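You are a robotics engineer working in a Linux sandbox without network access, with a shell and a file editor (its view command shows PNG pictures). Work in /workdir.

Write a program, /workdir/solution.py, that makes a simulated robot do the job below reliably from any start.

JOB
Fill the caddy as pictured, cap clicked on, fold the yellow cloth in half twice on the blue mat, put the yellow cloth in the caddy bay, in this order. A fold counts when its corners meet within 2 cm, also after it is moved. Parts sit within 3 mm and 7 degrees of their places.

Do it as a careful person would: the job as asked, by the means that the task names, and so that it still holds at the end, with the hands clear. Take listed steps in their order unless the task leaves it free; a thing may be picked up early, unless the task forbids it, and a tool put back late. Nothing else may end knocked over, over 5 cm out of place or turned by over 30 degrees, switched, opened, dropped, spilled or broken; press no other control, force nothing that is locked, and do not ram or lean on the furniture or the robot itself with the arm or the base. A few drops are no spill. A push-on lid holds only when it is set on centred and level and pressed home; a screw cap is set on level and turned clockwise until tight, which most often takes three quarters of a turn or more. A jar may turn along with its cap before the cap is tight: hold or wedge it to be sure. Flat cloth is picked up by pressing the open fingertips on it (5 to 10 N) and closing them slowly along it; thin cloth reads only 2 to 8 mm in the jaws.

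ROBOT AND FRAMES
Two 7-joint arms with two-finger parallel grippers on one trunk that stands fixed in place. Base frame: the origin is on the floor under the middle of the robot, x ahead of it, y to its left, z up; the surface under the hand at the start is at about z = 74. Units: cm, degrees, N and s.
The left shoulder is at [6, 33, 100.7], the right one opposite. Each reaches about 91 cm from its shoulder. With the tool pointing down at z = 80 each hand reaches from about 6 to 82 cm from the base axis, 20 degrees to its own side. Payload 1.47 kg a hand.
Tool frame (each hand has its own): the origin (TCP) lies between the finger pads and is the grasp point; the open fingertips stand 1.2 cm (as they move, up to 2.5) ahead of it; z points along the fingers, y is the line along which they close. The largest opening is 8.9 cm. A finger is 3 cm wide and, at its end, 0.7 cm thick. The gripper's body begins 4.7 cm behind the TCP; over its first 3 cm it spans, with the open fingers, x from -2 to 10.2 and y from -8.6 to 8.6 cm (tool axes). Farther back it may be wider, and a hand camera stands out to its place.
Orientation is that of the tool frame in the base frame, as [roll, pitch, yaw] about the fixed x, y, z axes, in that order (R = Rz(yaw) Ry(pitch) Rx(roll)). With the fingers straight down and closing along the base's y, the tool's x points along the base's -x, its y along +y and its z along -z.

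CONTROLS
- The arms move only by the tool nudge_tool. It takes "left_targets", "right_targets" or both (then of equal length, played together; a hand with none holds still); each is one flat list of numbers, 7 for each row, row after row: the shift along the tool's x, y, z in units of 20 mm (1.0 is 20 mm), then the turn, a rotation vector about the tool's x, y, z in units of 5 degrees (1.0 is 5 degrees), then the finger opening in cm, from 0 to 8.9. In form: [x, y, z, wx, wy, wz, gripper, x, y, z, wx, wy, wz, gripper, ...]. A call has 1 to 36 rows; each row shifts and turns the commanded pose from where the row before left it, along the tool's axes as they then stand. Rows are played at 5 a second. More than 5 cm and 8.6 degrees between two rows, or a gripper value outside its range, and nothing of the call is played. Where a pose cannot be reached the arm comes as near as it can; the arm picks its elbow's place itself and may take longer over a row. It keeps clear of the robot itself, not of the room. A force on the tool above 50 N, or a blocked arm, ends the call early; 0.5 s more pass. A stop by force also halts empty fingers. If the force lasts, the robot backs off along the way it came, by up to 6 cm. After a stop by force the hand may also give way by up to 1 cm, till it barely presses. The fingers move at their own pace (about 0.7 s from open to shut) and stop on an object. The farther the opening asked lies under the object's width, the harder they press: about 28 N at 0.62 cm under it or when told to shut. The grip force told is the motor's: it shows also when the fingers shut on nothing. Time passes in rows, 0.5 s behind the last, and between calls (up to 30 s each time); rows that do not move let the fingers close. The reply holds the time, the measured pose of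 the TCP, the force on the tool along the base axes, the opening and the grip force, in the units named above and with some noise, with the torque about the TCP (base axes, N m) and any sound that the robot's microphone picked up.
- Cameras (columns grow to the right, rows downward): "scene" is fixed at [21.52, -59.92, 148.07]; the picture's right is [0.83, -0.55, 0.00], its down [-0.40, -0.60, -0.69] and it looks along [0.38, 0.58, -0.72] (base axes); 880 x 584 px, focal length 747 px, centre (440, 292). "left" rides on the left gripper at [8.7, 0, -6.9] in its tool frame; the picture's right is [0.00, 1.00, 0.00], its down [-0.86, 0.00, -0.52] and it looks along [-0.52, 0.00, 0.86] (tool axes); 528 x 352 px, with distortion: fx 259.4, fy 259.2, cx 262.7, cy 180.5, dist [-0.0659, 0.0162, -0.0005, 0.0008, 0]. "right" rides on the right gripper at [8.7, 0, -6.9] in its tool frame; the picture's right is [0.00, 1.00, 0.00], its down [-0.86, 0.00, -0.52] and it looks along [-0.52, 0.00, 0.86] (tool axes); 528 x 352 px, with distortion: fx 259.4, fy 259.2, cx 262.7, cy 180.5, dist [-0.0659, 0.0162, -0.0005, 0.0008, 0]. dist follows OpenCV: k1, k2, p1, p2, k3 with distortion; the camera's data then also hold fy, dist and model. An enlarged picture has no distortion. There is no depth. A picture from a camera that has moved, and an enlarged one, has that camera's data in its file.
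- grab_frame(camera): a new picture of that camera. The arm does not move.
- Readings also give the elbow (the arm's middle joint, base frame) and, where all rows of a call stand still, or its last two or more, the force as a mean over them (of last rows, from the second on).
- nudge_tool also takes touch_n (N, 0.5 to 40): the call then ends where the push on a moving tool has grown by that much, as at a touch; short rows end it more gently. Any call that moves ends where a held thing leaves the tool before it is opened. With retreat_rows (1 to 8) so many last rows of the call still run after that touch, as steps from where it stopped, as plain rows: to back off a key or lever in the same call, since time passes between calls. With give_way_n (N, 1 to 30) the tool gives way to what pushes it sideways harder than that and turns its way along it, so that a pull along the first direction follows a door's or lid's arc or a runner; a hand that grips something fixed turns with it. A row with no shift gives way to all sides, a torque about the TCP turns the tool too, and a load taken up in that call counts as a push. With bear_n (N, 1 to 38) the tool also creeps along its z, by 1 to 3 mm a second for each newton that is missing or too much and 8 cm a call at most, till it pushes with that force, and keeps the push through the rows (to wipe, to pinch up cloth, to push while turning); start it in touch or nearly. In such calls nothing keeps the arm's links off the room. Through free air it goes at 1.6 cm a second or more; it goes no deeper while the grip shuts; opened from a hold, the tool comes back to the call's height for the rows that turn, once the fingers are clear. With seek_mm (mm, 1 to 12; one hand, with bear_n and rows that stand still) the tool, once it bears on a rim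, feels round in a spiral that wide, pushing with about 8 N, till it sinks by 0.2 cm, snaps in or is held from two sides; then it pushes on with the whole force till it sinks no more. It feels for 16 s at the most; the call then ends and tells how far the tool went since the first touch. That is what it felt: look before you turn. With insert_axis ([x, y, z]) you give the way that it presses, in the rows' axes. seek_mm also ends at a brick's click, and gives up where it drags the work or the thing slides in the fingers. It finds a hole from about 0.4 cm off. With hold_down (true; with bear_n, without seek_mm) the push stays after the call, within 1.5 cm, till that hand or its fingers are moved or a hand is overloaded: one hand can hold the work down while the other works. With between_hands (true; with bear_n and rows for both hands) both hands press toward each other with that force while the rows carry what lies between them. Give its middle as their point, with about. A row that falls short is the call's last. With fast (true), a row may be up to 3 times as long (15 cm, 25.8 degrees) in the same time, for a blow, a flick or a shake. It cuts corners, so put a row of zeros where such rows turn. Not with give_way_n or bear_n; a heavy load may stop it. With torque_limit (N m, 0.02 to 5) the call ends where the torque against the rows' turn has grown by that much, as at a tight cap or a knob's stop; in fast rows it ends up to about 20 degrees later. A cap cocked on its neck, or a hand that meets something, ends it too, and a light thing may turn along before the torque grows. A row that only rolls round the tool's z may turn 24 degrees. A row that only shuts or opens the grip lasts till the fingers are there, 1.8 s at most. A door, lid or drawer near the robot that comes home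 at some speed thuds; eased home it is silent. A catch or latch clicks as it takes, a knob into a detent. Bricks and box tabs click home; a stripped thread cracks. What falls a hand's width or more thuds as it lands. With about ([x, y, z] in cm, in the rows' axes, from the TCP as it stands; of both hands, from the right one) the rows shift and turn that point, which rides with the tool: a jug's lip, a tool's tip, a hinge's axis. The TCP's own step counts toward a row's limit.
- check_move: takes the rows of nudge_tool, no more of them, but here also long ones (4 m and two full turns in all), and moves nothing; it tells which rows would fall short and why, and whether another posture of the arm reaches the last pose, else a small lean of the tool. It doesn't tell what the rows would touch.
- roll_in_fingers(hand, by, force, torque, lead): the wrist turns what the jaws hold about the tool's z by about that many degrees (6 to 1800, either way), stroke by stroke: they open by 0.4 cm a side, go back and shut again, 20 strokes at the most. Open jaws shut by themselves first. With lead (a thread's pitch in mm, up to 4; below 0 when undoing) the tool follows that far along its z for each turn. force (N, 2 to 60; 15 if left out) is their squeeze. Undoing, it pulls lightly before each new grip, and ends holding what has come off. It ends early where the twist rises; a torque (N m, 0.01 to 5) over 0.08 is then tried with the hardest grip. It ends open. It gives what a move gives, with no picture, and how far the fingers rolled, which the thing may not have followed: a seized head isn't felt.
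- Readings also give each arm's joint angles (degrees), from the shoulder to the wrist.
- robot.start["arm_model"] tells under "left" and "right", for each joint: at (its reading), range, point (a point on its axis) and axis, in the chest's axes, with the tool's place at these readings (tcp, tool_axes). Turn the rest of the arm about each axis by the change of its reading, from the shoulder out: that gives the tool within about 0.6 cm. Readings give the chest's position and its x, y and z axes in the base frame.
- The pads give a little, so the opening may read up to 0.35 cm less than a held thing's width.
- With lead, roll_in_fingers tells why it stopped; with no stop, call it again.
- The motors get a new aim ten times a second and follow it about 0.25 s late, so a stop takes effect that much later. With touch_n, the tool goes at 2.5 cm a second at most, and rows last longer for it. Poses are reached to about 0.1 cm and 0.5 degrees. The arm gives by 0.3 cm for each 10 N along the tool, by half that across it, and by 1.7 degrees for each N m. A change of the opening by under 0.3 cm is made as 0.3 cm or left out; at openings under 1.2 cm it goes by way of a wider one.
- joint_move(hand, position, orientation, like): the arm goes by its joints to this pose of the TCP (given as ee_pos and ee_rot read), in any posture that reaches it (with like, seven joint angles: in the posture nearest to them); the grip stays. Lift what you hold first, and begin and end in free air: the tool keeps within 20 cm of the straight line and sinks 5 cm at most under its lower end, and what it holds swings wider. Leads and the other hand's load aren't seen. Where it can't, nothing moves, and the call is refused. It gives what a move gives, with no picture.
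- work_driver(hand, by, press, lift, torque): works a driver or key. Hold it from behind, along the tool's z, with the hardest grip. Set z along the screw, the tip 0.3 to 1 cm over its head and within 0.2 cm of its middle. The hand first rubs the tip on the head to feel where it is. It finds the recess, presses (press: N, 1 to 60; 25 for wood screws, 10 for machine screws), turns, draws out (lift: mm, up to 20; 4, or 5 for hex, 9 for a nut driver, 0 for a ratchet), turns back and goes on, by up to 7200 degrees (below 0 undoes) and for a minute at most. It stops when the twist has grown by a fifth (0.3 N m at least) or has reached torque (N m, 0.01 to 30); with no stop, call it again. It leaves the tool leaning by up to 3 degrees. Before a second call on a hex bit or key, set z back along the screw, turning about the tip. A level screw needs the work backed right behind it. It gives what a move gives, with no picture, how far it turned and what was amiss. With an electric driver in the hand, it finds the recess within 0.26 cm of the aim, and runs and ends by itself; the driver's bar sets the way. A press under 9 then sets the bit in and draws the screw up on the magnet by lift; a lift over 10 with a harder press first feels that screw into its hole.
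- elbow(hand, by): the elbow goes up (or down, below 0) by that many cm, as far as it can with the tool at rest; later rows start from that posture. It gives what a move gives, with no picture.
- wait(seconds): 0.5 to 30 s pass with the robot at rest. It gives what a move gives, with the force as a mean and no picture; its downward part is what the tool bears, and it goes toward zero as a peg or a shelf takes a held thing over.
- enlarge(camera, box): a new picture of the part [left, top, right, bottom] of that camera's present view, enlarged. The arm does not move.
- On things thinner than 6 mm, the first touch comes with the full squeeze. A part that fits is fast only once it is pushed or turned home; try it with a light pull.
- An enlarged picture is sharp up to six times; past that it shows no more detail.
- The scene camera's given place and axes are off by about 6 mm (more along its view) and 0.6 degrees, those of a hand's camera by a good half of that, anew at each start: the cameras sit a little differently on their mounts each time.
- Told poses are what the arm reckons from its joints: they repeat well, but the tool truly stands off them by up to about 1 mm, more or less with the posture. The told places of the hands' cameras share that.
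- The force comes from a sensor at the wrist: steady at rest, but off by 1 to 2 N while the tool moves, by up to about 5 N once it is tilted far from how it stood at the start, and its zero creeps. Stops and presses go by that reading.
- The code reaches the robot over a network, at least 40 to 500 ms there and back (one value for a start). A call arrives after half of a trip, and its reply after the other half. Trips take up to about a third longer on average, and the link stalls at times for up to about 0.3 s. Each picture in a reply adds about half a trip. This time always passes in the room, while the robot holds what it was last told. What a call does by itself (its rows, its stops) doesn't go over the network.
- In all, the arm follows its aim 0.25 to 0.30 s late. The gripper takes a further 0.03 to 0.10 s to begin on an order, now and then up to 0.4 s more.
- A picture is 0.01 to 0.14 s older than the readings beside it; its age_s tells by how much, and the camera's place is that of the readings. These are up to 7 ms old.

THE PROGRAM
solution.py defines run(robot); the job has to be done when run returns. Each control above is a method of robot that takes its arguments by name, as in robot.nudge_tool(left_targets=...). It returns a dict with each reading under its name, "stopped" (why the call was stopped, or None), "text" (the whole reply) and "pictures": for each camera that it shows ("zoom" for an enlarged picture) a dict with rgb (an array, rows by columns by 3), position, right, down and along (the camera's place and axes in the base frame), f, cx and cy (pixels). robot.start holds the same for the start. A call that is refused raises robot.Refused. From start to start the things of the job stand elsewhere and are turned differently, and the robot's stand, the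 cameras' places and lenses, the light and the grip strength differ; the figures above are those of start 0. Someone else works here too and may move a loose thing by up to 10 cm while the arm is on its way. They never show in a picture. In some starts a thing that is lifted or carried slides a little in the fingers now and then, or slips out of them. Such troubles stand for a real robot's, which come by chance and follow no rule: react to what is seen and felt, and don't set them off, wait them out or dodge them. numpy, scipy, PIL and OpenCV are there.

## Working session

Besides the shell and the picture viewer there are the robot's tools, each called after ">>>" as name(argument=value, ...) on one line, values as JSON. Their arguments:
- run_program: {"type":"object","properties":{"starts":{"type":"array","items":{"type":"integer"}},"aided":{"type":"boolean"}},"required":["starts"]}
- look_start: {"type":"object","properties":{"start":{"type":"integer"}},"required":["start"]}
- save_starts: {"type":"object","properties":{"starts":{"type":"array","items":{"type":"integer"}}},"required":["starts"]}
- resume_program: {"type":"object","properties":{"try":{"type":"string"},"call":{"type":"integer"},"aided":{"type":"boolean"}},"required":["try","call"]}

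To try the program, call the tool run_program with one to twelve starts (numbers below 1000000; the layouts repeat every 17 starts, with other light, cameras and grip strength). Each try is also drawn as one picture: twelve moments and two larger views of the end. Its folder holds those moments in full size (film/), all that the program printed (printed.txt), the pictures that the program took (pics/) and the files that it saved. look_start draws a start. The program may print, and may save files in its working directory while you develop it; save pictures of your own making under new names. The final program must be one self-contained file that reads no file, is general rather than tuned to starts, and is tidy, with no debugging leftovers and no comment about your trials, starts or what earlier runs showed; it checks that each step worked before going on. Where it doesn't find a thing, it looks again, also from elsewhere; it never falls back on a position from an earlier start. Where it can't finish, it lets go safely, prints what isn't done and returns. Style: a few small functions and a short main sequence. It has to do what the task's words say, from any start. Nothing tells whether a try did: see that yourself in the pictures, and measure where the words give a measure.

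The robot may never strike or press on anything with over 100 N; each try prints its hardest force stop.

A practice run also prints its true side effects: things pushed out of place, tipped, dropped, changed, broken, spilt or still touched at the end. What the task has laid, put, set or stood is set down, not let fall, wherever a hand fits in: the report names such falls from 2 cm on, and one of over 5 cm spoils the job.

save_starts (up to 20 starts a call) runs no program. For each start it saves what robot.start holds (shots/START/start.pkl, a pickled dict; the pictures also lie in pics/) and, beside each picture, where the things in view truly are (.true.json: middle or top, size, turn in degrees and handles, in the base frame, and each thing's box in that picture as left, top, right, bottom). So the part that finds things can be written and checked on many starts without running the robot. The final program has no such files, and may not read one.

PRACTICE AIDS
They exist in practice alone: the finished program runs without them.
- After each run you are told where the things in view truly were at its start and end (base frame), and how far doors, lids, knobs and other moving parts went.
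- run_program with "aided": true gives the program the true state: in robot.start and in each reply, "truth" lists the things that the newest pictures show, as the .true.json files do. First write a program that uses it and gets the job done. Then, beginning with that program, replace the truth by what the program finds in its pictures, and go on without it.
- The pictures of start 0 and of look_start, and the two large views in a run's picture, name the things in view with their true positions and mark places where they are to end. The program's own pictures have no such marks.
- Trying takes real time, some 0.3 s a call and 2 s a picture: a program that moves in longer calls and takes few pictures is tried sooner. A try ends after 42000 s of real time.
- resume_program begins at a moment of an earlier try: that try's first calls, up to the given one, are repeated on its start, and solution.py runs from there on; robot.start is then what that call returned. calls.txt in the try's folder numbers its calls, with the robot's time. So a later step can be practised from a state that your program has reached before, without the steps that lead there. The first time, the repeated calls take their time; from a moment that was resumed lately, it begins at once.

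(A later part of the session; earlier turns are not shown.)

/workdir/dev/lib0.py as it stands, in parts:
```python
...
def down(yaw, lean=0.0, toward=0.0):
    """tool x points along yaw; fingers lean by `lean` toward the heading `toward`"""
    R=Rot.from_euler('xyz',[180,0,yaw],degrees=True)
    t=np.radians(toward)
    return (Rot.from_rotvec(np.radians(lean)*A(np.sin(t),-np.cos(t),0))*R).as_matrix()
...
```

>>> run_program(starts=[10,5,3], aided=true)

```text
start 10: the program ran to its end; ended at 75 s after 21 calls; force stops 0; side effects: cc cloth is still touched; picture: runs/005_start10/film.png
truly, at the start (base frame, cm): white caddy middle [59.7, -13.3, 75.3], turned -90.0 degrees; screen spray middle [46.5, -29.4, 79.3], turned 103.0 degrees; dust brush middle [40.1, -18.7, 78.4], turned -79.0 degrees; swab tube middle [42.2, -23.1, 78.0], turned 81.0 degrees; cleaning putty pot middle [40.8, -11.4, 76.1], turned -3.0 degrees; spray cap middle [39.2, -4.8, 75.4], turned 154.0 degrees; yellow cloth middle [53.9, 44.8, 75.7], its own corners [[57.8, 49.8, 74.1], [50.7, 47.4, 74.1], [44.6, 37.2, 74.2], [65.9, 43.9, 74.1]], 28% lying open; blue mat top [55.2, 18.5, 74.1], turned -90.0 degrees; caddy bay top [56.2, -13.3, 74.4], turned -90.0 degrees; white charging lead middle [47.6, -36.5, 74.2]; wide white plug middle [59.0, -33.8, 74.4], turned -90.0 degrees; slim white plug middle [59.0, -39.2, 74.4], turned -90.0 degrees; blue cased phone middle [73.2, -35.1, 78.9], turned -90.0 degrees
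truly, at the end (base frame, cm): white caddy middle [59.7, -13.3, 75.3], turned -90.0 degrees; screen spray middle [46.5, -29.4, 79.3], turned 103.0 degrees; cleaning putty pot middle [40.8, -11.4, 76.1], turned -3.0 degrees; spray cap middle [39.2, -4.8, 75.4], turned 154.0 degrees; yellow cloth middle [41.4, 38.1, 88.3], its own corners [[33.5, 45.1, 83.2], [43.9, 40.1, 74.3], [44.6, 36.6, 81.6], [42.4, 39.3, 103.1]], 15% lying open; blue mat top [55.2, 18.5, 74.1], turned -90.0 degrees; marker pen middle [19.0, 68.6, 86.9], turned 5.0 degrees
##  sim 0.0 real 0.1 11:33:23
 cloth [[57.8, 49.8, 74.1], [50.7, 47.4, 74.1], [44.6, 37.2, 74.2], [65.9, 43.9, 74.1]] open 0.28 top 79.9 sides [ 7.49 11.89 22.33 10.02]
  stopped: stopped in row 6 (left hand): the force on the tool changed by as much as was asked; the commanded pose now lies on the row's line, as far along as the tool got
   touch left tip z 74.31 F [-0.1, 0.6, 1.4]
   shut t 7.2 left [46.45, 38.55, 76.79] [-179.9, 0.4, -135.2] F [0.7, -0.4, 6.2] w 0.25 27.0 J [99.6, -34.2, -110.4, 138.3, -53.1, 41.4, -105.1]
## pinched sim 7.2 real 30.0 11:33:53
 cloth [[52.3, 42.1, 74.1], [47.3, 37.8, 74.3], [46.9, 11.6, 74.3], [66.4, 31.3, 74.7]] open 0.49 top 79.0 sides [ 6.6  26.2  27.72 17.77]
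## dragged sim 12.9 real 70.2 11:34:33
  stopped: stopped in row 30 (left hand): the force on the tool changed by as much as was asked; the commanded pose now lies on the row's line, as far along as the tool got
   touch left tip z 74.32 F [-0.1, -0.4, 1.6]
  stopped: stopped in row 31 (right hand): the force on the tool changed by as much as was asked; the commanded pose now lies on the row's line, as far along as the tool got
   touch right tip z 74.19 F [0.2, 0.1, 0.8]
   shut t 44.9 left [62.6, 30.93, 76.78] [-179.8, 0.4, -97.5] F [-0.5, 0.4, 4.2] w 0.25 20.8 J [137.2, -50.4, -125.9, 101.9, -50.2, 55.0, -64.6]
   shut t 44.9 right [46.1, 10.48, 76.59] [180.0, 0.0, -99.4] F [-0.4, -0.7, 4.0] w 0.0 6.7 J [174.1, -86.9, -92.0, 92.2, -87.0, 87.8, -174.3]
## pinched both sim 44.9 real 305.9 11:38:29
 cloth [[52.4, 42.1, 74.1], [47.3, 37.8, 74.3], [47.2, 12.6, 75.7], [64.5, 31.7, 74.8]] open 0.51 top 78.9 sides [ 6.67 25.24 25.79 15.97]
 t 75.0 left [40.99, 38.55, 107.25] [179.7, 0.5, -97.5] F [0.3, 0.0, -0.1] w 0.25 20.2 J [60.9, -43.0, -47.4, 120.8, -30.6, 91.7, -75.8]
 t 75.0 right [39.05, 9.5, 106.9] [180.0, 0.1, -99.8] F [0.0, 0.1, -0.2] w 0.0 6.2 J [175.8, -54.0, -78.6, 81.1, -55.0, 104.3, -174.9]
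 cloth [[33.4, 45.1, 83.2], [43.9, 40.1, 74.3], [44.6, 36.5, 81.6], [42.4, 39.3, 103.1]] open 0.15 top 106.4 sides [14.64  8.17 21.79 22.6 ]
## stretched sim 75.0 real 649.1 11:44:12

start 5: the program crashed; ended at 62 s after 20 calls; force stops 0; side effects: cc cloth is still touched; picture: runs/005_start5/film.png
truly, at the start (base frame, cm): white caddy middle [64.8, -13.2, 75.3], turned -93.0 degrees; screen spray middle [43.5, -29.3, 79.3], turned 145.0 degrees; dust brush middle [46.2, -22.3, 78.4], turned -58.0 degrees; swab tube middle [50.5, -27.7, 78.0], turned -115.0 degrees; cleaning putty pot middle [44.9, -10.1, 76.1], turned -86.0 degrees; spray cap middle [44.2, -16.3, 75.4], turned 38.0 degrees; yellow cloth middle [63.6, 51.4, 75.7], its own corners [[68.3, 56.6, 74.4], [60.3, 53.8, 74.1], [55.4, 42.1, 74.6], [74.6, 50.2, 74.1]], 27% lying open; blue mat top [60.2, 18.5, 74.1], turned -90.0 degrees; caddy bay top [61.3, -13.0, 74.4], turned -93.0 degrees; white charging lead middle [52.6, -36.5, 74.2]
truly, at the end (base frame, cm): white caddy middle [64.8, -13.2, 75.3], turned -93.0 degrees; screen spray middle [43.5, -29.3, 79.3], turned 145.0 degrees; dust brush middle [46.2, -22.3, 78.4], turned -58.0 degrees; swab tube middle [50.5, -27.7, 78.0], turned -115.0 degrees; cleaning putty pot middle [44.9, -10.1, 76.1], turned -86.0 degrees; spray cap middle [44.2, -16.3, 75.4], turned 38.0 degrees; yellow cloth middle [51.9, 33.7, 84.0], its own corners [[48.4, 47.4, 77.4], [54.0, 37.8, 74.2], [53.4, 23.9, 77.6], [53.0, 36.3, 96.8]], 17% lying open; blue mat top [60.2, 18.5, 74.1], turned -90.0 degrees; caddy bay top [61.3, -13.0, 74.4], turned -93.0 degrees; marker pen middle [24.0, 68.6, 86.9], turned 5.0 degrees
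uch as was asked; the commanded pose now lies on the row's line, as far along as the tool got
   touch left tip z 74.22 F [0.2, 0.1, 0.7]
   shut t 7.7 left [57.17, 43.68, 76.99] [-179.6, 0.0, -135.0] F [1.0, -0.2, 8.8] w 0.28 20.4 J [23.9, 33.5, -37.7, 115.0, 31.2, 41.4, -168.3]
## pinched sim 7.7 real 53.8 11:34:17
 cloth [[59.4, 41.6, 74.1], [54.0, 37.6, 74.2], [51.4, 10.6, 74.3], [71.1, 29.4, 74.3]] open 0.45 top 79.5 sides [ 6.72 27.13 27.23 16.9 ]
## dragged sim 14.4 real 100.7 11:35:04
  stopped: stopped in row 29 (left hand): the force on the tool changed by as much as was asked; the commanded pose now lies on the row's line, as far along as the tool got
   touch left tip z 74.38 F [-0.1, 0.2, 1.0]
  stopped: stopped in row 33 (right hand): the force on the tool changed by as much as was asked; the commanded pose now lies on the row's line, as far along as the tool got
   touch right tip z 74.18 F [0.0, 0.0, 0.4]
   shut t 40.0 left [67.28, 29.15, 76.81] [-179.8, 0.1, -97.6] F [-0.5, 0.1, 3.7] w 0.24 24.6 J [36.0, 51.3, -42.4, 89.3, 39.7, 55.1, -116.6]
   shut t 40.0 right [50.09, 8.06, 76.59] [-179.8, 0.0, -104.2] F [-1.6, 0.2, 3.3] w 0.0 21.8 J [171.9, -94.7, -84.7, 89.2, -95.0, 95.2, -175.1]
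## pinched both sim 40.0 real 234.7 11:37:18
 cloth [[59.4, 41.8, 74.1], [54.0, 37.7, 74.2], [53.5, 9.7, 74.2], [70.1, 29.5, 76.9]] open 0.49 top 80.1 sides [ 6.78 28.   25.98 16.54]
Traceback (most recent call last):
  File "solution.py", line 103, in run
    b.both([(A(x0,yl-0,111),)],[(A(x0,yr+0,111),)],step=0.3,touch_n=2); b.show('left'); b.show('right'); b.cloth(); b.pic('scene'); stamp(b,'stretched')
    ~~~~~~^^^^^^^^^^^^^^^^^^^^^^^^^^^^^^^^^^^^^^^^^^^^^^^^^^^^^^^^^^^^
  File "solution.py", line 52, in both
    def both(s,L,R,step=4.5,**kw): return s.play(s.path({'left':L,'right':R},step),**kw)
                                          ~~~~~~^^^^^^^^^^^^^^^^^^^^^^^^^^^^^^^^^^^^^^^^
  File "solution.py", line 27, in play
    s.last=s.r.nudge_tool(**a,**kw)
           ~~~~~~~~~~~~~~^^^^^^^^^^
Refused: row 1 steps farther than a row can; nothing moved

start 3: the program ran to its end; ended at 47 s after 18 calls; force stops 0; side effects: cc cloth is still touched; picture: runs/005_start3/film.png
truly, at the start (base frame, cm): white caddy middle [47.9, -19.4, 75.3], turned -88.0 degrees; screen spray middle [35.5, -35.0, 79.3], turned -30.0 degrees; dust brush middle [31.2, -22.0, 78.4], turned -90.0 degrees; swab tube middle [29.4, -14.8, 78.0], turned -55.0 degrees; cleaning putty pot middle [28.9, -27.8, 76.1], turned -117.0 degrees; spray cap middle [43.3, -35.9, 75.4], turned 68.0 degrees; yellow cloth middle [48.3, 37.9, 75.4], its own corners [[53.7, 42.8, 74.1], [44.8, 40.5, 74.1], [37.4, 30.2, 74.2], [58.9, 34.9, 74.1]], 29% lying open; blue mat top [45.2, 13.5, 74.1], turned -90.0 degrees; caddy bay top [44.4, -19.5, 74.4], turned -88.0 degrees; wide white plug middle [49.0, -38.8, 74.4], turned -90.0 degrees; white charging lead middle [37.6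, -41.5, 74.2]; blue cased phone middle [63.2, -40.1, 78.9], turned -90.0 degrees; slim white plug middle [49.0, -44.2, 74.4], turned -90.0 degrees; caddy leaflet middle [74.9, 12.5, 87.3], turned -91.0 degrees; wide black plug middle [49.0, -49.8, 74.4], turned -90.0 degrees; black charging lead middle [37.6, -52.5, 74.2]
truly, at the end (base frame, cm): white caddy middle [47.9, -19.4, 75.3], turned -88.0 degrees; yellow cloth middle [27.7, 20.5, 98.2], its own corners [[30.4, 35.1, 84.0], [25.5, 8.2, 86.1], [28.0, 6.1, 109.6], [29.1, 31.4, 107.9]], 12% lying open; blue mat top [45.2, 13.5, 74.1], turned -90.0 degrees
##  sim 0.0 real 0.1 11:33:26
 cloth [[53.7, 42.8, 74.1], [44.8, 40.5, 74.1], [37.4, 30.2, 74.2], [58.9, 34.9, 74.1]] open 0.29 top 78.7 sides [ 9.19 12.68 22.01  9.46]
  stopped: stopped in row 6 (left hand): the force on the tool changed by as much as was asked; the commanded pose now lies on the row's line, as far along as the tool got
   touch left tip z 74.32 F [0.1, 0.3, 1.9]
   shut t 12.4 left [39.28, 31.42, 76.76] [-179.9, -0.2, -135.3] F [-0.3, -0.5, 4.4] w 0.24 12.7 J [26.0, 0.1, -23.3, 157.0, 0.6, 23.0, -133.2]
## pinched sim 12.4 real 74.2 11:34:40
 cloth [[45.9, 36.8, 74.1], [39.3, 32.8, 74.2], [35.8, 6.2, 74.2], [57.9, 22.6, 74.4]] open 0.46 top 79.0 sides [ 7.72 26.83 27.52 18.59]
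## dragged sim 18.2 real 123.5 11:35:29
  stopped: stopped in row 8 (left hand): the force on the tool changed by as much as was asked; the commanded pose now lies on the row's line, as far along as the tool got
   touch left tip z 74.3 F [-0.2, -0.2, 1.0]
  stopped: stopped in row 6 (right hand): the force on the tool changed by as much as was asked; the commanded pose now lies on the row's line, as far along as the tool got
   touch right tip z 74.37 F [0.0, 0.0, 1.2]
   shut t 39.6 left [55.57, 22.76, 76.76] [179.6, -0.3, -90.3] F [-1.0, 0.1, 4.1] w 0.24 16.7 J [27.8, 26.1, -16.5, 119.7, 12.8, 36.2, -87.8]
   shut t 39.6 right [36.71, 8.29, 76.81] [179.9, 0.2, -90.4] F [-0.4, -0.9, 4.1] w 0.29 12.4 J [168.9, -70.3, -101.0, 112.3, -75.1, 72.7, -172.6]
## pinched both sim 39.6 real 317.4 11:38:43
 cloth [[27.8, 35.4, 84.0], [25.9, 8.9, 85.9], [28.0, 6.3, 109.6], [28.8, 31.3, 107.5]] open 0.14 top 109.7 sides [26.64 23.93 25.1  23.88]
  stopped: stopped in row 3 (left hand): the force on the tool changed by as much as was asked; the commanded pose now lies on the row's line, as far along as the tool got
 t 46.2 left [28.07, 31.5, 110.85] [179.7, -0.2, -90.4] F [-0.1, -2.5, -0.2] w 0.24 18.1 J [26.3, -50.4, -11.8, 131.9, -8.9, 98.0, -72.9]
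 t 46.2 right [28.07, 7.45, 110.87] [179.9, -0.2, -90.3] F [-0.2, 2.6, -0.2] w 0.29 12.9 J [168.1, -47.2, -68.0, 93.2, -44.3, 103.9, -173.9]
 cloth [[30.5, 35.0, 84.1], [25.4, 8.5, 86.1], [28.0, 6.1, 109.6], [29.1, 31.4, 107.9]] open 0.12 top 109.7 sides [27.06 23.76 25.38 24.11]
## stretched sim 46.2 real 401.4 11:40:07
```

```bash
cd /workdir; paste runs/005_start10/calls.txt runs/005_start5/calls.txt runs/005_start3/calls.txt; ls runs/005_start10/pics/*.png; python3 - <<'E'
import pickle
for i in range(17):
    s=pickle.load(open(f'/workdir/shots/{i}/start.pkl','rb'))
    print(i,s['left_joint angles'],s['right_joint angles'],s['left_ee_rot'],s['right_ee_rot'])
E
```

```text
1 2.3 s nudge_tool	1 3.0 s nudge_tool	1 2.5 s nudge_tool
2 4.1 s nudge_tool	2 4.8 s nudge_tool	2 4.3 s nudge_tool
3 7.2 s nudge_tool	3 7.7 s nudge_tool	3 12.4 s nudge_tool
4 10.1 s nudge_tool	4 10.8 s nudge_tool	4 15.2 s nudge_tool
5 12.9 s nudge_tool	5 14.4 s nudge_tool	5 18.2 s nudge_tool
6 13.1 s grab_frame	6 14.4 s grab_frame	6 18.4 s grab_frame
7 18.4 s nudge_tool	7 18.7 s nudge_tool	7 22.1 s nudge_tool
8 18.6 s grab_frame	8 18.8 s grab_frame	8 22.3 s grab_frame
9 18.9 s grab_frame	9 18.9 s grab_frame	9 22.6 s grab_frame
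10 25.6 s nudge_tool	10 25.3 s nudge_tool	10 25.1 s nudge_tool
11 32.6 s nudge_tool	11 32.6 s nudge_tool	11 26.9 s nudge_tool
12 44.9 s nudge_tool	12 40.0 s nudge_tool	12 39.6 s nudge_tool
13 45.1 s grab_frame	13 40.1 s grab_frame	13 39.9 s grab_frame
14 45.4 s grab_frame	14 40.2 s grab_frame	14 40.2 s grab_frame
15 46.4 s nudge_tool	15 41.2 s nudge_tool	15 44.4 s nudge_tool
16 46.5 s grab_frame	16 41.3 s grab_frame	16 44.8 s grab_frame
17 55.4 s nudge_tool	17 49.9 s nudge_tool	17 46.2 s nudge_tool
18 63.4 s nudge_tool	18 57.7 s nudge_tool	18 46.4 s grab_frame
19 71.3 s nudge_tool	19 61.9 s nudge_tool	
20 75.0 s nudge_tool		
21 75.2 s grab_frame		
runs/005_start10/pics/000_left.png
runs/005_start10/pics/000_right.png
runs/005_start10/pics/000_scene.png
runs/005_start10/pics/008_left.png
runs/005_start10/pics/011_left.png
runs/005_start10/pics/012_right.png
runs/005_start10/pics/019_left.png
runs/005_start10/pics/020_right.png
runs/005_start10/pics/022_scene.png
runs/005_start10/pics/030_scene.png
0 [38.6, -19.5, -15.5, 123.3, -5.3, 75.5, -154.8] [83.4, -17.0, -49.7, 113.9, -13.2, 77.6, -142.2] [-180.0, 0.0, 180.0] [180.0, 0.0, -180.0]
1 [35.4, -26.9, -15.9, 122.3, -7.0, 83.7, -158.1] [52.6, -9.6, -24.2, 122.0, -4.2, 66.6, -149.6] [-179.9, -0.1, 179.9] [179.9, 0.1, 180.0]
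2 [39.8, -12.1, -13.4, 121.4, -3.0, 70.4, -152.3] [-68.6, 26.8, 87.5, 106.9, -27.9, 74.0, -153.0] [-180.0, 0.0, -179.9] [180.0, -0.1, -180.0]
3 [38.2, -20.2, -16.0, 127.1, -5.7, 72.4, -155.1] [80.4, -33.3, -48.1, 124.7, -24.6, 80.0, -137.9] [-180.0, 0.0, -179.9] [180.0, 0.0, 180.0]
4 [37.5, -20.6, -14.8, 118.0, -5.2, 82.0, -155.6] [78.8, -33.8, -45.0, 119.8, -23.3, 85.9, -139.1] [180.0, 0.1, -180.0] [-180.0, 0.0, 180.0]
5 [61.5, -22.4, -47.3, 126.1, -17.3, 70.3, -157.5] [61.9, -21.2, -22.7, 118.5, -8.1, 81.3, -138.2] [180.0, 0.1, 180.0] [-180.0, 0.0, -179.9]
6 [60.9, -22.0, -22.1, 119.3, -8.2, 81.3, -138.5] [83.1, -28.0, -49.0, 119.0, -21.1, 80.7, -138.8] [180.0, 0.0, -180.0] [180.0, 0.2, 180.0]
7 [75.2, -25.5, -52.9, 121.7, -20.8, 75.3, -149.3] [82.4, -29.5, -48.8, 120.5, -22.0, 80.5, -138.5] [-180.0, 0.0, -179.9] [179.9, 0.1, 179.9]
8 [60.8, -21.3, -21.8, 118.5, -7.8, 81.5, -138.5] [96.2, -36.3, -67.8, 117.2, -33.8, 80.1, -140.4] [-180.0, 0.0, 180.0] [180.0, 0.1, 180.0]
9 [55.3, -32.9, -40.6, 130.6, -21.3, 76.5, -155.3] [30.2, -4.8, -0.1, 114.6, 0.0, 70.2, -149.9] [-180.0, 0.0, -180.0] [-180.0, 0.0, -180.0]
10 [81.9, -43.5, -46.5, 124.8, -30.1, 88.6, -134.7] [26.0, -2.1, 5.6, 114.5, 0.2, 67.6, -148.5] [179.9, 0.0, 180.0] [180.0, 0.0, -180.0]
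11 [40.1, -10.3, -12.8, 120.7, -2.5, 69.4, -151.6] [-75.1, 20.1, 94.0, 112.5, -21.4, 70.2, -153.3] [180.0, 0.0, -180.0] [-180.0, 0.1, 180.0]
12 [38.6, -17.9, -14.5, 117.5, -4.5, 79.9, -154.4] [83.3, -28.2, -49.7, 120.5, -21.6, 79.4, -138.5] [-180.0, 0.0, 180.0] [180.0, 0.1, -180.0]
13 [39.4, -11.2, -13.3, 125.2, -2.8, 65.7, -152.5] [-14.8, 8.3, -29.7, 98.2, 4.4, 74.6, 134.5] [-180.0, 0.0, -179.9] [-180.0, 0.2, -179.9]
14 [68.8, -18.3, -44.9, 114.9, -13.0, 78.6, -152.0] [34.0, -6.5, -4.5, 113.6, -0.5, 72.9, -150.4] [-180.0, 0.0, 180.0] [180.0, 0.0, -179.9]
15 [37.1, -24.5, -16.9, 129.2, -7.2, 74.5, -156.4] [83.1, -20.7, -51.2, 121.8, -16.8, 72.2, -140.9] [-180.0, 0.0, 180.0] [-180.0, 0.0, 180.0]
16 [115.0, -47.9, -86.5, 98.6, -47.9, 86.8, -146.1] [41.8, -7.2, -12.9, 119.8, -1.8, 67.2, -150.3] [-180.0, 0.0, -179.9] [-180.0, 0.0, -180.0]
```

View /workdir/runs/005_start10/film.png

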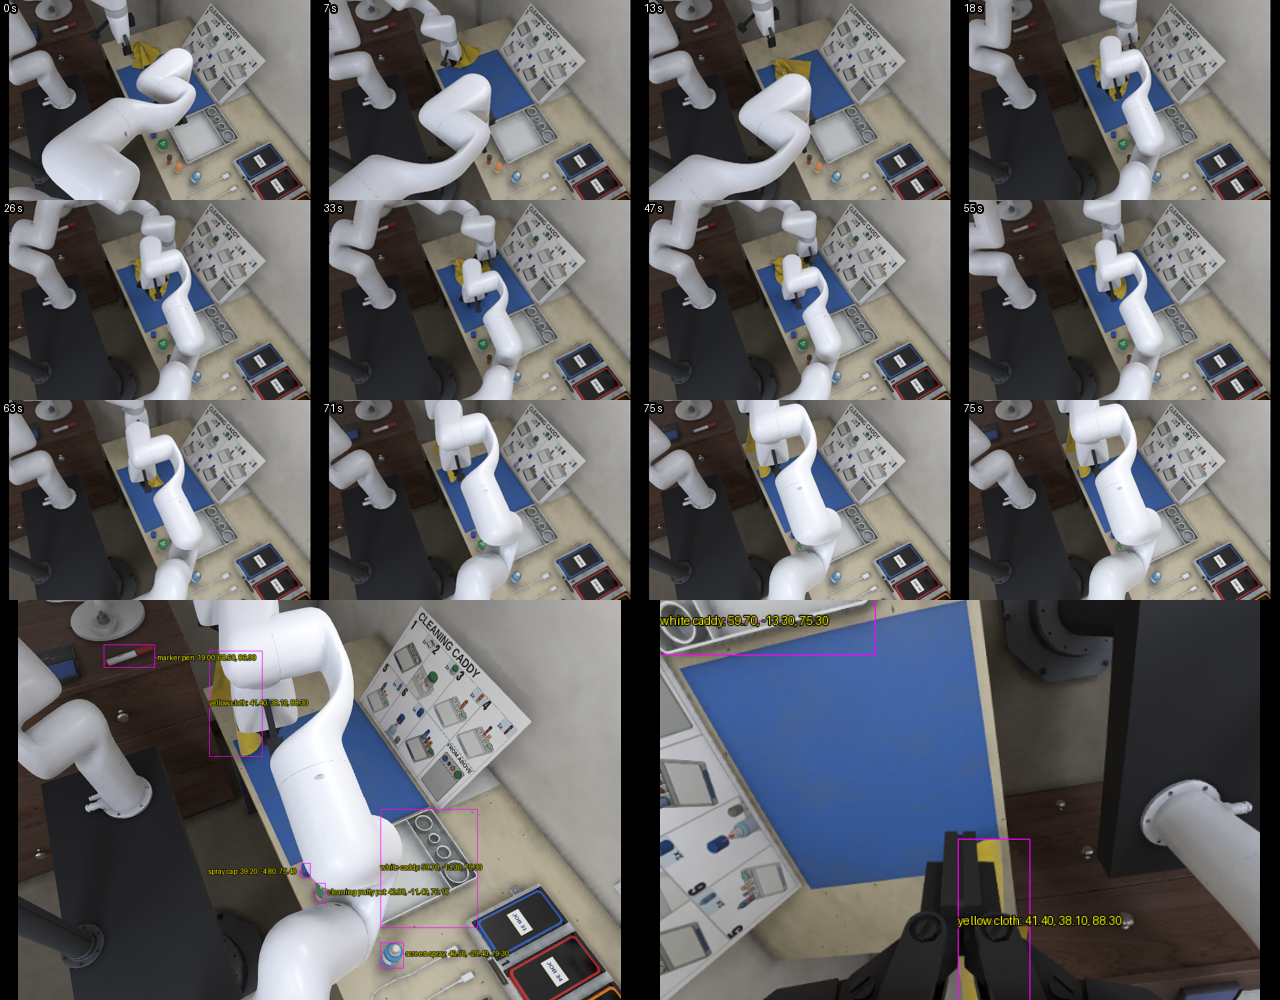

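View /workdir/runs/005_start3/film.png

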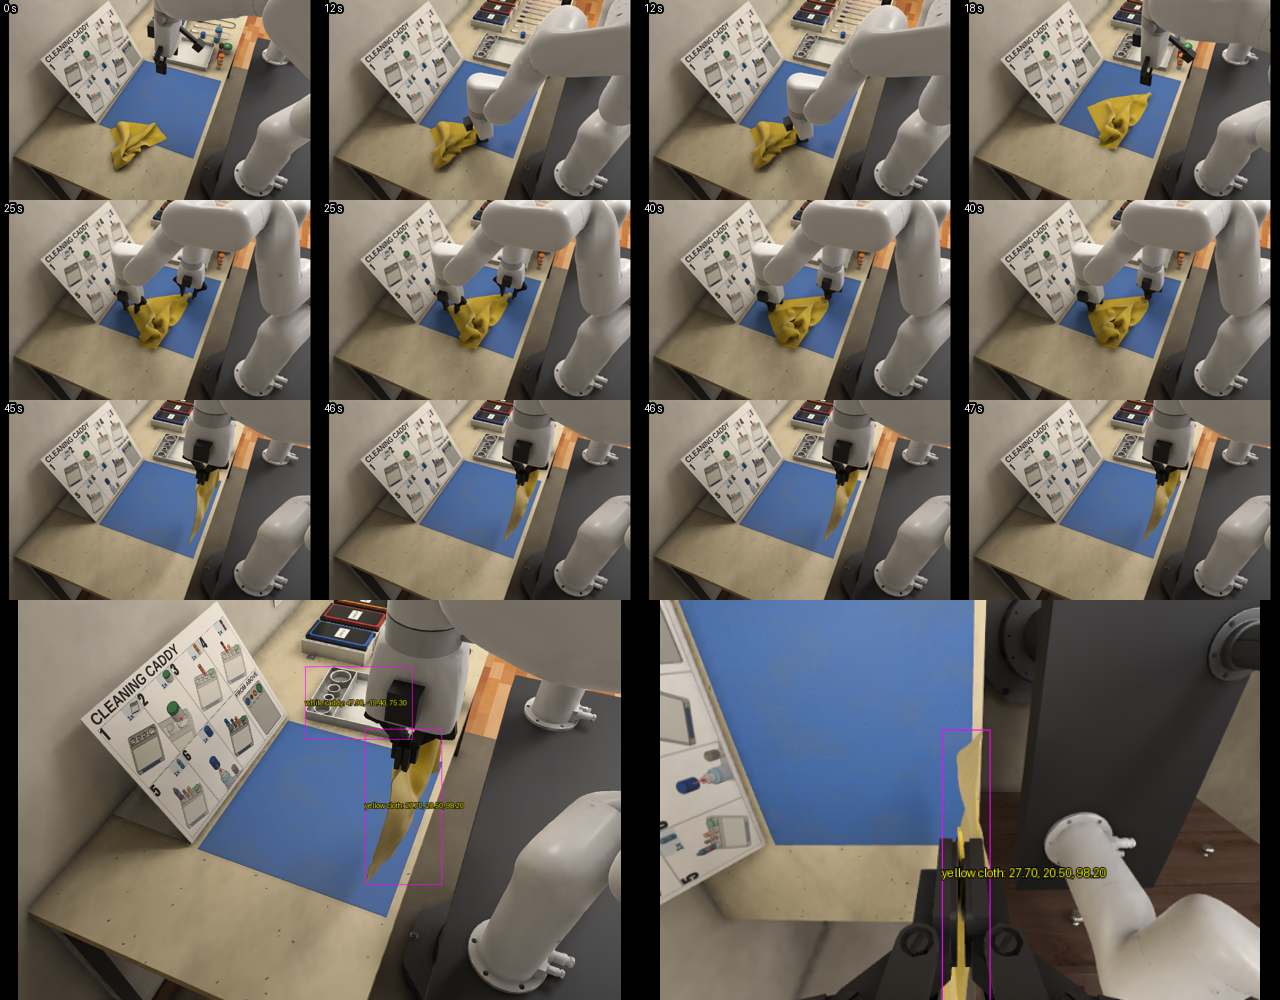

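```bash
cd /workdir/dev; cat > kin.py <<'E'
import numpy as np, pickle
from scipy.spatial.transform import Rotation as Rot
from scipy.optimize import least_squares
S=pickle.load(open('/workdir/shots/0/start.pkl','rb'))
def fk(h,q,S=S,pts=False):
    m=S['arm_model'][h]; R=np.eye(3); t=np.zeros(3); out=[]
    for a,p,d in zip(m['axis'],m['point'],np.array(q)-m['at']):
        out.append(R@p+t+[0,0,100.7])
        r=Rot.from_rotvec(np.radians(d)*np.array(a)/np.linalg.norm(a)).as_matrix(); t=t+R@(p-r@p); R=R@r
    if pts: return out
    return R@m['tcp']+t+[0,0,100.7], R@np.array(m['tool_axes']).T
def ik(h,p,R,q0):
    def f(x):
        q=[x[0],x[1],0,x[2],x[3],x[4],x[5]]; P,Q=fk(h,q)
        return np.r_[P-p,Rot.from_matrix(Q.T@R).as_rotvec()*30]
    r=least_squares(f,q0); x=r.x; return np.round([x[0],x[1],0,*x[2:]],1), round(r.cost,3)
if __name__=='__main__':
    from lib0 import down
    for h,p in [('left',[45,20,104]),('right',[45,-20,104]),('left',[60,20,77]),('right',[60,5,77]),('right',[30,-30,77]),('left',[30,25,77])]:
        for yaw in (90,0,-90): print(h,p,yaw,ik(h,np.array(p),down(yaw),[0,0,120,0,60,0]))
E
python3 kin.py
```

```text
left [45, 20, 104] 90 (array([ 18.4, -13.2,   0. , 118.8,  -0. ,  74.4, 108.4]), np.float64(0.0))
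left [45, 20, 104] 0 (array([ 18.4, -13.2,   0. , 118.7,  -0. ,  74.4,  18.4]), np.float64(0.0))
left [45, 20, 104] -90 (array([ 18.4, -13.2,   0. , 118.8,  -0. ,  74.4, -71.6]), np.float64(0.0))
right [45, -20, 104] 90 (array([ 18.4, -13.1,   0. , 118.7,   0. ,  74.4, -71.6]), np.float64(0.0))
right [45, -20, 104] 0 (array([ 18.4, -13.1,   0. , 118.8,   0. ,  74.4,  18.4]), np.float64(0.0))
right [45, -20, 104] -90 (array([ 18.4, -13.2,   0. , 118.8,   0. ,  74.4, 108.4]), np.float64(0.0))
left [60, 20, 77] 90 (array([ 13.5,  31.8,   0. , 107.9,  -0. ,  40.2, 103.5]), np.float64(0.0))
left [60, 20, 77] 0 (array([ 13.5,  31.8,   0. , 107.9,  -0. ,  40.2,  13.5]), np.float64(0.0))
left [60, 20, 77] -90 (array([ 13.5,  31.8,   0. , 108. ,  -0. ,  40.2, -76.5]), np.float64(0.0))
right [60, 5, 77] 90 (array([ 35.1,  50.8,   0. ,  74.6,   0. ,  54.7, -54.9]), np.float64(0.0))
right [60, 5, 77] 0 (array([35.1, 50.8,  0. , 74.6,  0. , 54.7, 35.1]), np.float64(0.0))
right [60, 5, 77] -90 (array([ 35.1,  50.7,   0. ,  74.6,   0. ,  54.6, 125.1]), np.float64(0.0))
right [30, -30, 77] 90 (array([  7.1, -17.6,   0. , 174.7,   0. ,  22.9, -82.9]), np.float64(0.0))
right [30, -30, 77] 0 (array([  7.1, -17.6,   0. , 174.7,   0. ,  22.9,   7.1]), np.float64(0.0))
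right [30, -30, 77] -90 (array([  7.1, -17.6,   0. , 174.7,   0. ,  22.9,  97.1]), np.float64(0.0))
left [30, 25, 77] 90 (array([ 18.4, -15.1,   0. , 172.6,  -0. ,  22.5, 108.4]), np.float64(0.0))
left [30, 25, 77] 0 (array([ 18.4, -15.1,   0. , 172.6,  -0. ,  22.5,  18.4]), np.float64(0.0))
left [30, 25, 77] -90 (array([ 18.4, -15.1,   0. , 172.6,  -0. ,  22.5, -71.5]), np.float64(0.0))
```

```bash
cd /workdir/dev; cat > lib1.py <<'E'
import cv2, numpy as np, pickle, time
from scipy.spatial.transform import Rotation as Rot
np.set_printoptions(precision=2, suppress=True)
A=lambda *v: np.array(v,float)
def tip(w): return 2.5-5.5*(1-np.sqrt(1-((w/2-0.9)/5.5)**2))
def P(xy,z): return A(xy[0],xy[1],z)
def unit(v): return v/np.linalg.norm(v)
def ang(v): return np.degrees(np.arctan2(v[1],v[0]))
def head(a): return A(np.cos(np.radians(a)),np.sin(np.radians(a)))
def wrap(a): return (a+180)%360-180
def perp(v): return A(-v[1],v[0])
def orient(yaw,lean=(0,0)):
    return (Rot.from_rotvec([lean[1],-lean[0],0],degrees=True)*Rot.from_euler('xyz',[180,0,yaw],degrees=True)).as_matrix()
SH={'left':A(6,33),'right':A(6,-33)}
class Bot:
    """state: x y z yaw leanx leany grip"""
    def __init__(s,robot):
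        s.r=robot; s.last=robot.start; s.grip={h:min(8.9,robot.start[h+'_gripper_width']) for h in('left','right')}
        for h in s.grip:
            if robot.start[h+'_finger_force']>5: s.grip[h]=0
    def pos(s,h): return np.array(s.last[h+'_ee_pos'],float)
    def rot(s,h): return Rot.from_euler('xyz',s.last[h+'_ee_rot'],degrees=True).as_matrix()
    def state(s,h):
        R=s.rot(h); z=R[:,2]; a=np.degrees(np.arccos(np.clip(-z[2],-1,1))); lean=z[:2]/max(np.linalg.norm(z[:2]),1e-9)*a
        x=Rot.from_rotvec([lean[1],-lean[0],0],degrees=True).inv().apply(R[:,0]); yaw=ang(x)
        J=s.last[h+'_joint angles']; sg=1 if h=='left' else -1
        est=sg*J[6]+ang(s.pos(h)[:2]-SH[h]); yaw=est+wrap(yaw-est)
        return np.r_[s.pos(h),yaw,lean,s.grip[h]]
    def rows(s,h,states):
        p,R=s.pos(h),s.rot(h); out=[]
        for w in states:
            q,Q=w[:3],orient(w[3],w[4:6])
            out.append([*(R.T@(q-p)/2),*(Rot.from_matrix(R.T@Q).as_rotvec(degrees=True)/5),w[6]]); p,R=q,Q
        return out
    def play(s,paths,**kw):
        n=len(next(iter(paths.values()))); t0=s.last['time']
        for i in range(0,n,36):
            a={h+'_targets':[float(x) for r in s.rows(h,v[i:i+36]) for x in r] for h,v in paths.items()}
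            s.last=s.r.nudge_tool(**a,**kw)
            for h,v in paths.items(): s.grip[h]=v[i:i+36][-1][6]
            if s.last['stopped']:
                if 'as much as was asked' not in s.last['stopped']: print('  stopped:',s.last['stopped'])
                return s.last
        for h,v in paths.items():
            e=np.linalg.norm(s.pos(h)-v[-1][:3])
            if e>0.5: print('  SHORT',h,round(e,2),s.last[h+'_joint angles'],[l for l in s.last['text'].split('\n') if ': [' not in l])
        if s.last['time']-t0>n*0.2+2.5: print('  slow: rows',n,'took',round(s.last['time']-t0,1))
        return s.last
    def path(s,ways,step=4.5):
        cur={h:s.state(h) for h in ways}; out={h:[] for h in ways}
        for k in range(len(next(iter(ways.values())))):
            tg={}; n=1
            for h in ways:
                w=ways[h][k]; t=cur[h].copy()
                for key,sl in (('p',slice(0,3)),('xy',slice(0,2)),('z',2),('yaw',3),('lean',slice(4,6)),('g',6)):
                    if key in w: t[sl]=w[key]
                tg[h]=t; d=t-cur[h]
                n=max(n,int(np.ceil(np.linalg.norm(d[:3])/w.get('step',step))),int(np.ceil(np.linalg.norm(d[3:6])/7.8)))
            for h in ways:
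                for i in range(1,n+1):
                    r=cur[h]+(tg[h]-cur[h])*i/n; r[6]=tg[h][6]; out[h].append(r)
                cur[h]=tg[h]
        return out
    def go(s,h,*ways,step=4.5,**kw): return s.play(s.path({h:ways},step),**kw)
    def both(s,L,R,step=4.5,**kw): return s.play(s.path({'left':L,'right':R},step),**kw)
    def home(s,h,p,yaw):
        sg=1 if h=='left' else -1; j1=-sg*ang(p[:2]-SH[h])
        s.last=s.r.joint_move(hand=h,position=[float(x) for x in p],orientation=[180,0,float(yaw)],like=[j1,0,0,115,0,65,j1+sg*yaw])
    def show(s,h,msg=''):
        l=s.last; print(msg,'t',l['time'],h,s.state(h)[:6],'F',l[h+'_wrist_force'],'w',l[h+'_gripper_width'],l[h+'_finger_force'],'J',np.round(l[h+'_joint angles']).astype(int))
    def pic(s,c): return s.r.grab_frame(camera=c)['pictures'][c]
    def truth(s,name):
        for t in (s.last.get('truth') or []):
            if t['name']==name: return t
    def cloth(s,msg=''):
        t=s.truth('yellow cloth')
        if t:
            c=np.array(t['own_corners']); print(msg,'cloth',t['own_corners'],'open',t['lies_open'],'top',t['top_z'],'sides',np.linalg.norm(c-np.roll(c,-1,0),axis=1).round(1)); return c
        print(msg,'no cloth truth')
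W=dict
def touch(b,h,w0):
    r=b.go(h,W(z=74+tip(w0)-0.5,g=w0),step=0.5,touch_n=3)
    print('   touch',h,'tip z',round(b.pos(h)[2]-tip(w0),2),'F',r[h+'_wrist_force'])
def shut(b,hands,w0,press=0.15,ws=(0,)):
    t0=b.last['time']
    b.play(b.path({h:[W(z=b.pos(h)[2]-press)]+[W(g=w) for w in ws] for h in hands}))
    for h in hands: b.show(h,'   shut %.1fs'%(b.last['time']-t0))
T0=time.time()
def stamp(b,m=''): print('##',m,'sim',b.last['time'],'real',round(time.time()-T0,1),time.strftime('%H:%M:%S'))
def leanfor(h,xy):
    d=xy[:2]-SH[h]; r=np.linalg.norm(d); return d/r*float(np.clip((r-67)*2.6,0,40))
E
cat > e3.py <<'E'
def run(robot):
    b=Bot(robot); stamp(b)
    c=b.cloth(); m=np.array(b.truth('blue mat')['top']); cad=b.truth('white caddy'); cen=np.array(b.truth('yellow cloth')['centre'])
    a=cad['yaw']; cy=cad['centre'][1]+abs(9.8*np.sin(np.radians(a)))+abs(13.3*np.cos(np.radians(a)))
    yr=max(m[1]-17,cy+4.5)
    b.home('left',A(m[0]-10,30,100),-90); b.show('left'); b.home('right',A(m[0]-15,-15,102),50); b.show('right')
    p=c[2]; d=unit((cen-p)[:2]); q=p[:2]+d*2.2
    b.go('left',W(p=P(q,86),yaw=ang(-d),g=4.0),W(z=77.8)); touch(b,'left',4); shut(b,['left'],4); stamp(b,'pinched')
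    goal=A(m[0]-12,min(yr+1,q[1]-20))
    b.go('left',W(z=79),W(xy=goal),W(z=77),W(g=3.0),W(z=81),W(p=A(m[0]-4,goal[1]+14,104),yaw=0,g=8.9),step=3.5); b.pic('left'); c=b.cloth(); stamp(b,'dragged')
    e=unit((c[3]-c[2])[:2]); n=perp(e); w0=3.0
    qr=c[2][:2]+1.8*e+0.3*n; ql=c[3][:2]-1.8*e+0.3*n
    b.both([W(p=P(ql,86),yaw=ang(e),g=w0),W(z=78.5)],[W(p=P(qr,86),yaw=ang(e),g=w0),W(z=77.8)])
    b.pic('left'); b.pic('right')
    touch(b,'left',w0); touch(b,'right',w0); shut(b,['left','right'],w0); stamp(b,'pinched both'); b.cloth()
    b.pic('left'); b.pic('right')
    x0=m[0]-18; yl=yr+28
    b.both([W(z=84),W(p=A(x0,yl-3,106),yaw=90)],[W(z=84),W(p=A(x0,yr+3,106),yaw=90)],step=3.5); b.cloth()
    if min(b.last[h+'_gripper_width'] for h in SH)<0.1: return
    b.both([W(xy=A(x0,yl))],[W(xy=A(x0,yr))],step=0.3,touch_n=1.5); b.show('left'); b.show('right'); b.cloth(); b.pic('scene'); stamp(b,'stretched')
    yl,yr=b.pos('left')[1]-0.3,b.pos('right')[1]+0.3
    def w(h,x,z,y): return W(p=A(x,y,z),lean=A(leanfor(h,A(x,y))[0],0))
    b.both([w('left',x0,103.5,yl),w('left',x0+22,87,yl)],[w('right',x0,103.5,yr),w('right',x0+22,87,yr)],step=2); b.show('left'); b.show('right'); c=b.cloth(); b.pic('scene'); b.pic('left'); b.pic('right'); stamp(b,'laid')
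    tl=c[0][:2]+A(1.8,-1.8); tr=c[1][:2]+A(1.8,1.8)
    b.both([W(xy=tl+A(5,0),z=83,lean=A(0,0)),W(xy=tl,z=79),W(z=77.3)],[W(xy=tr+A(5,0),z=83,lean=A(0,0)),W(xy=tr,z=79),W(z=77.3)],step=2); b.cloth(); b.pic('left'); b.pic('right')
    b.both([W(g=3),W(z=80),W(z=86,g=3)],[W(g=3),W(z=80),W(z=86,g=3)],step=2); c=b.cloth(); print('gaps',c[0]-c[3],c[1]-c[2])
    b.both([W(p=A(m[0]-12,yr+14,100),yaw=0,g=8.9)],[W(p=A(m[0]-15,yr-18,100))]); b.pic('left'); b.pic('scene'); b.cloth(); stamp(b,'folded')
E
cat lib1.py e3.py > ../solution.py; (nohup sh -c 'for i in 1 2 3 4 5 6; do sleep 60; uptime; done' > /workdir/tmp/load.txt 2>&1 &)
```

```text
(no output)
```

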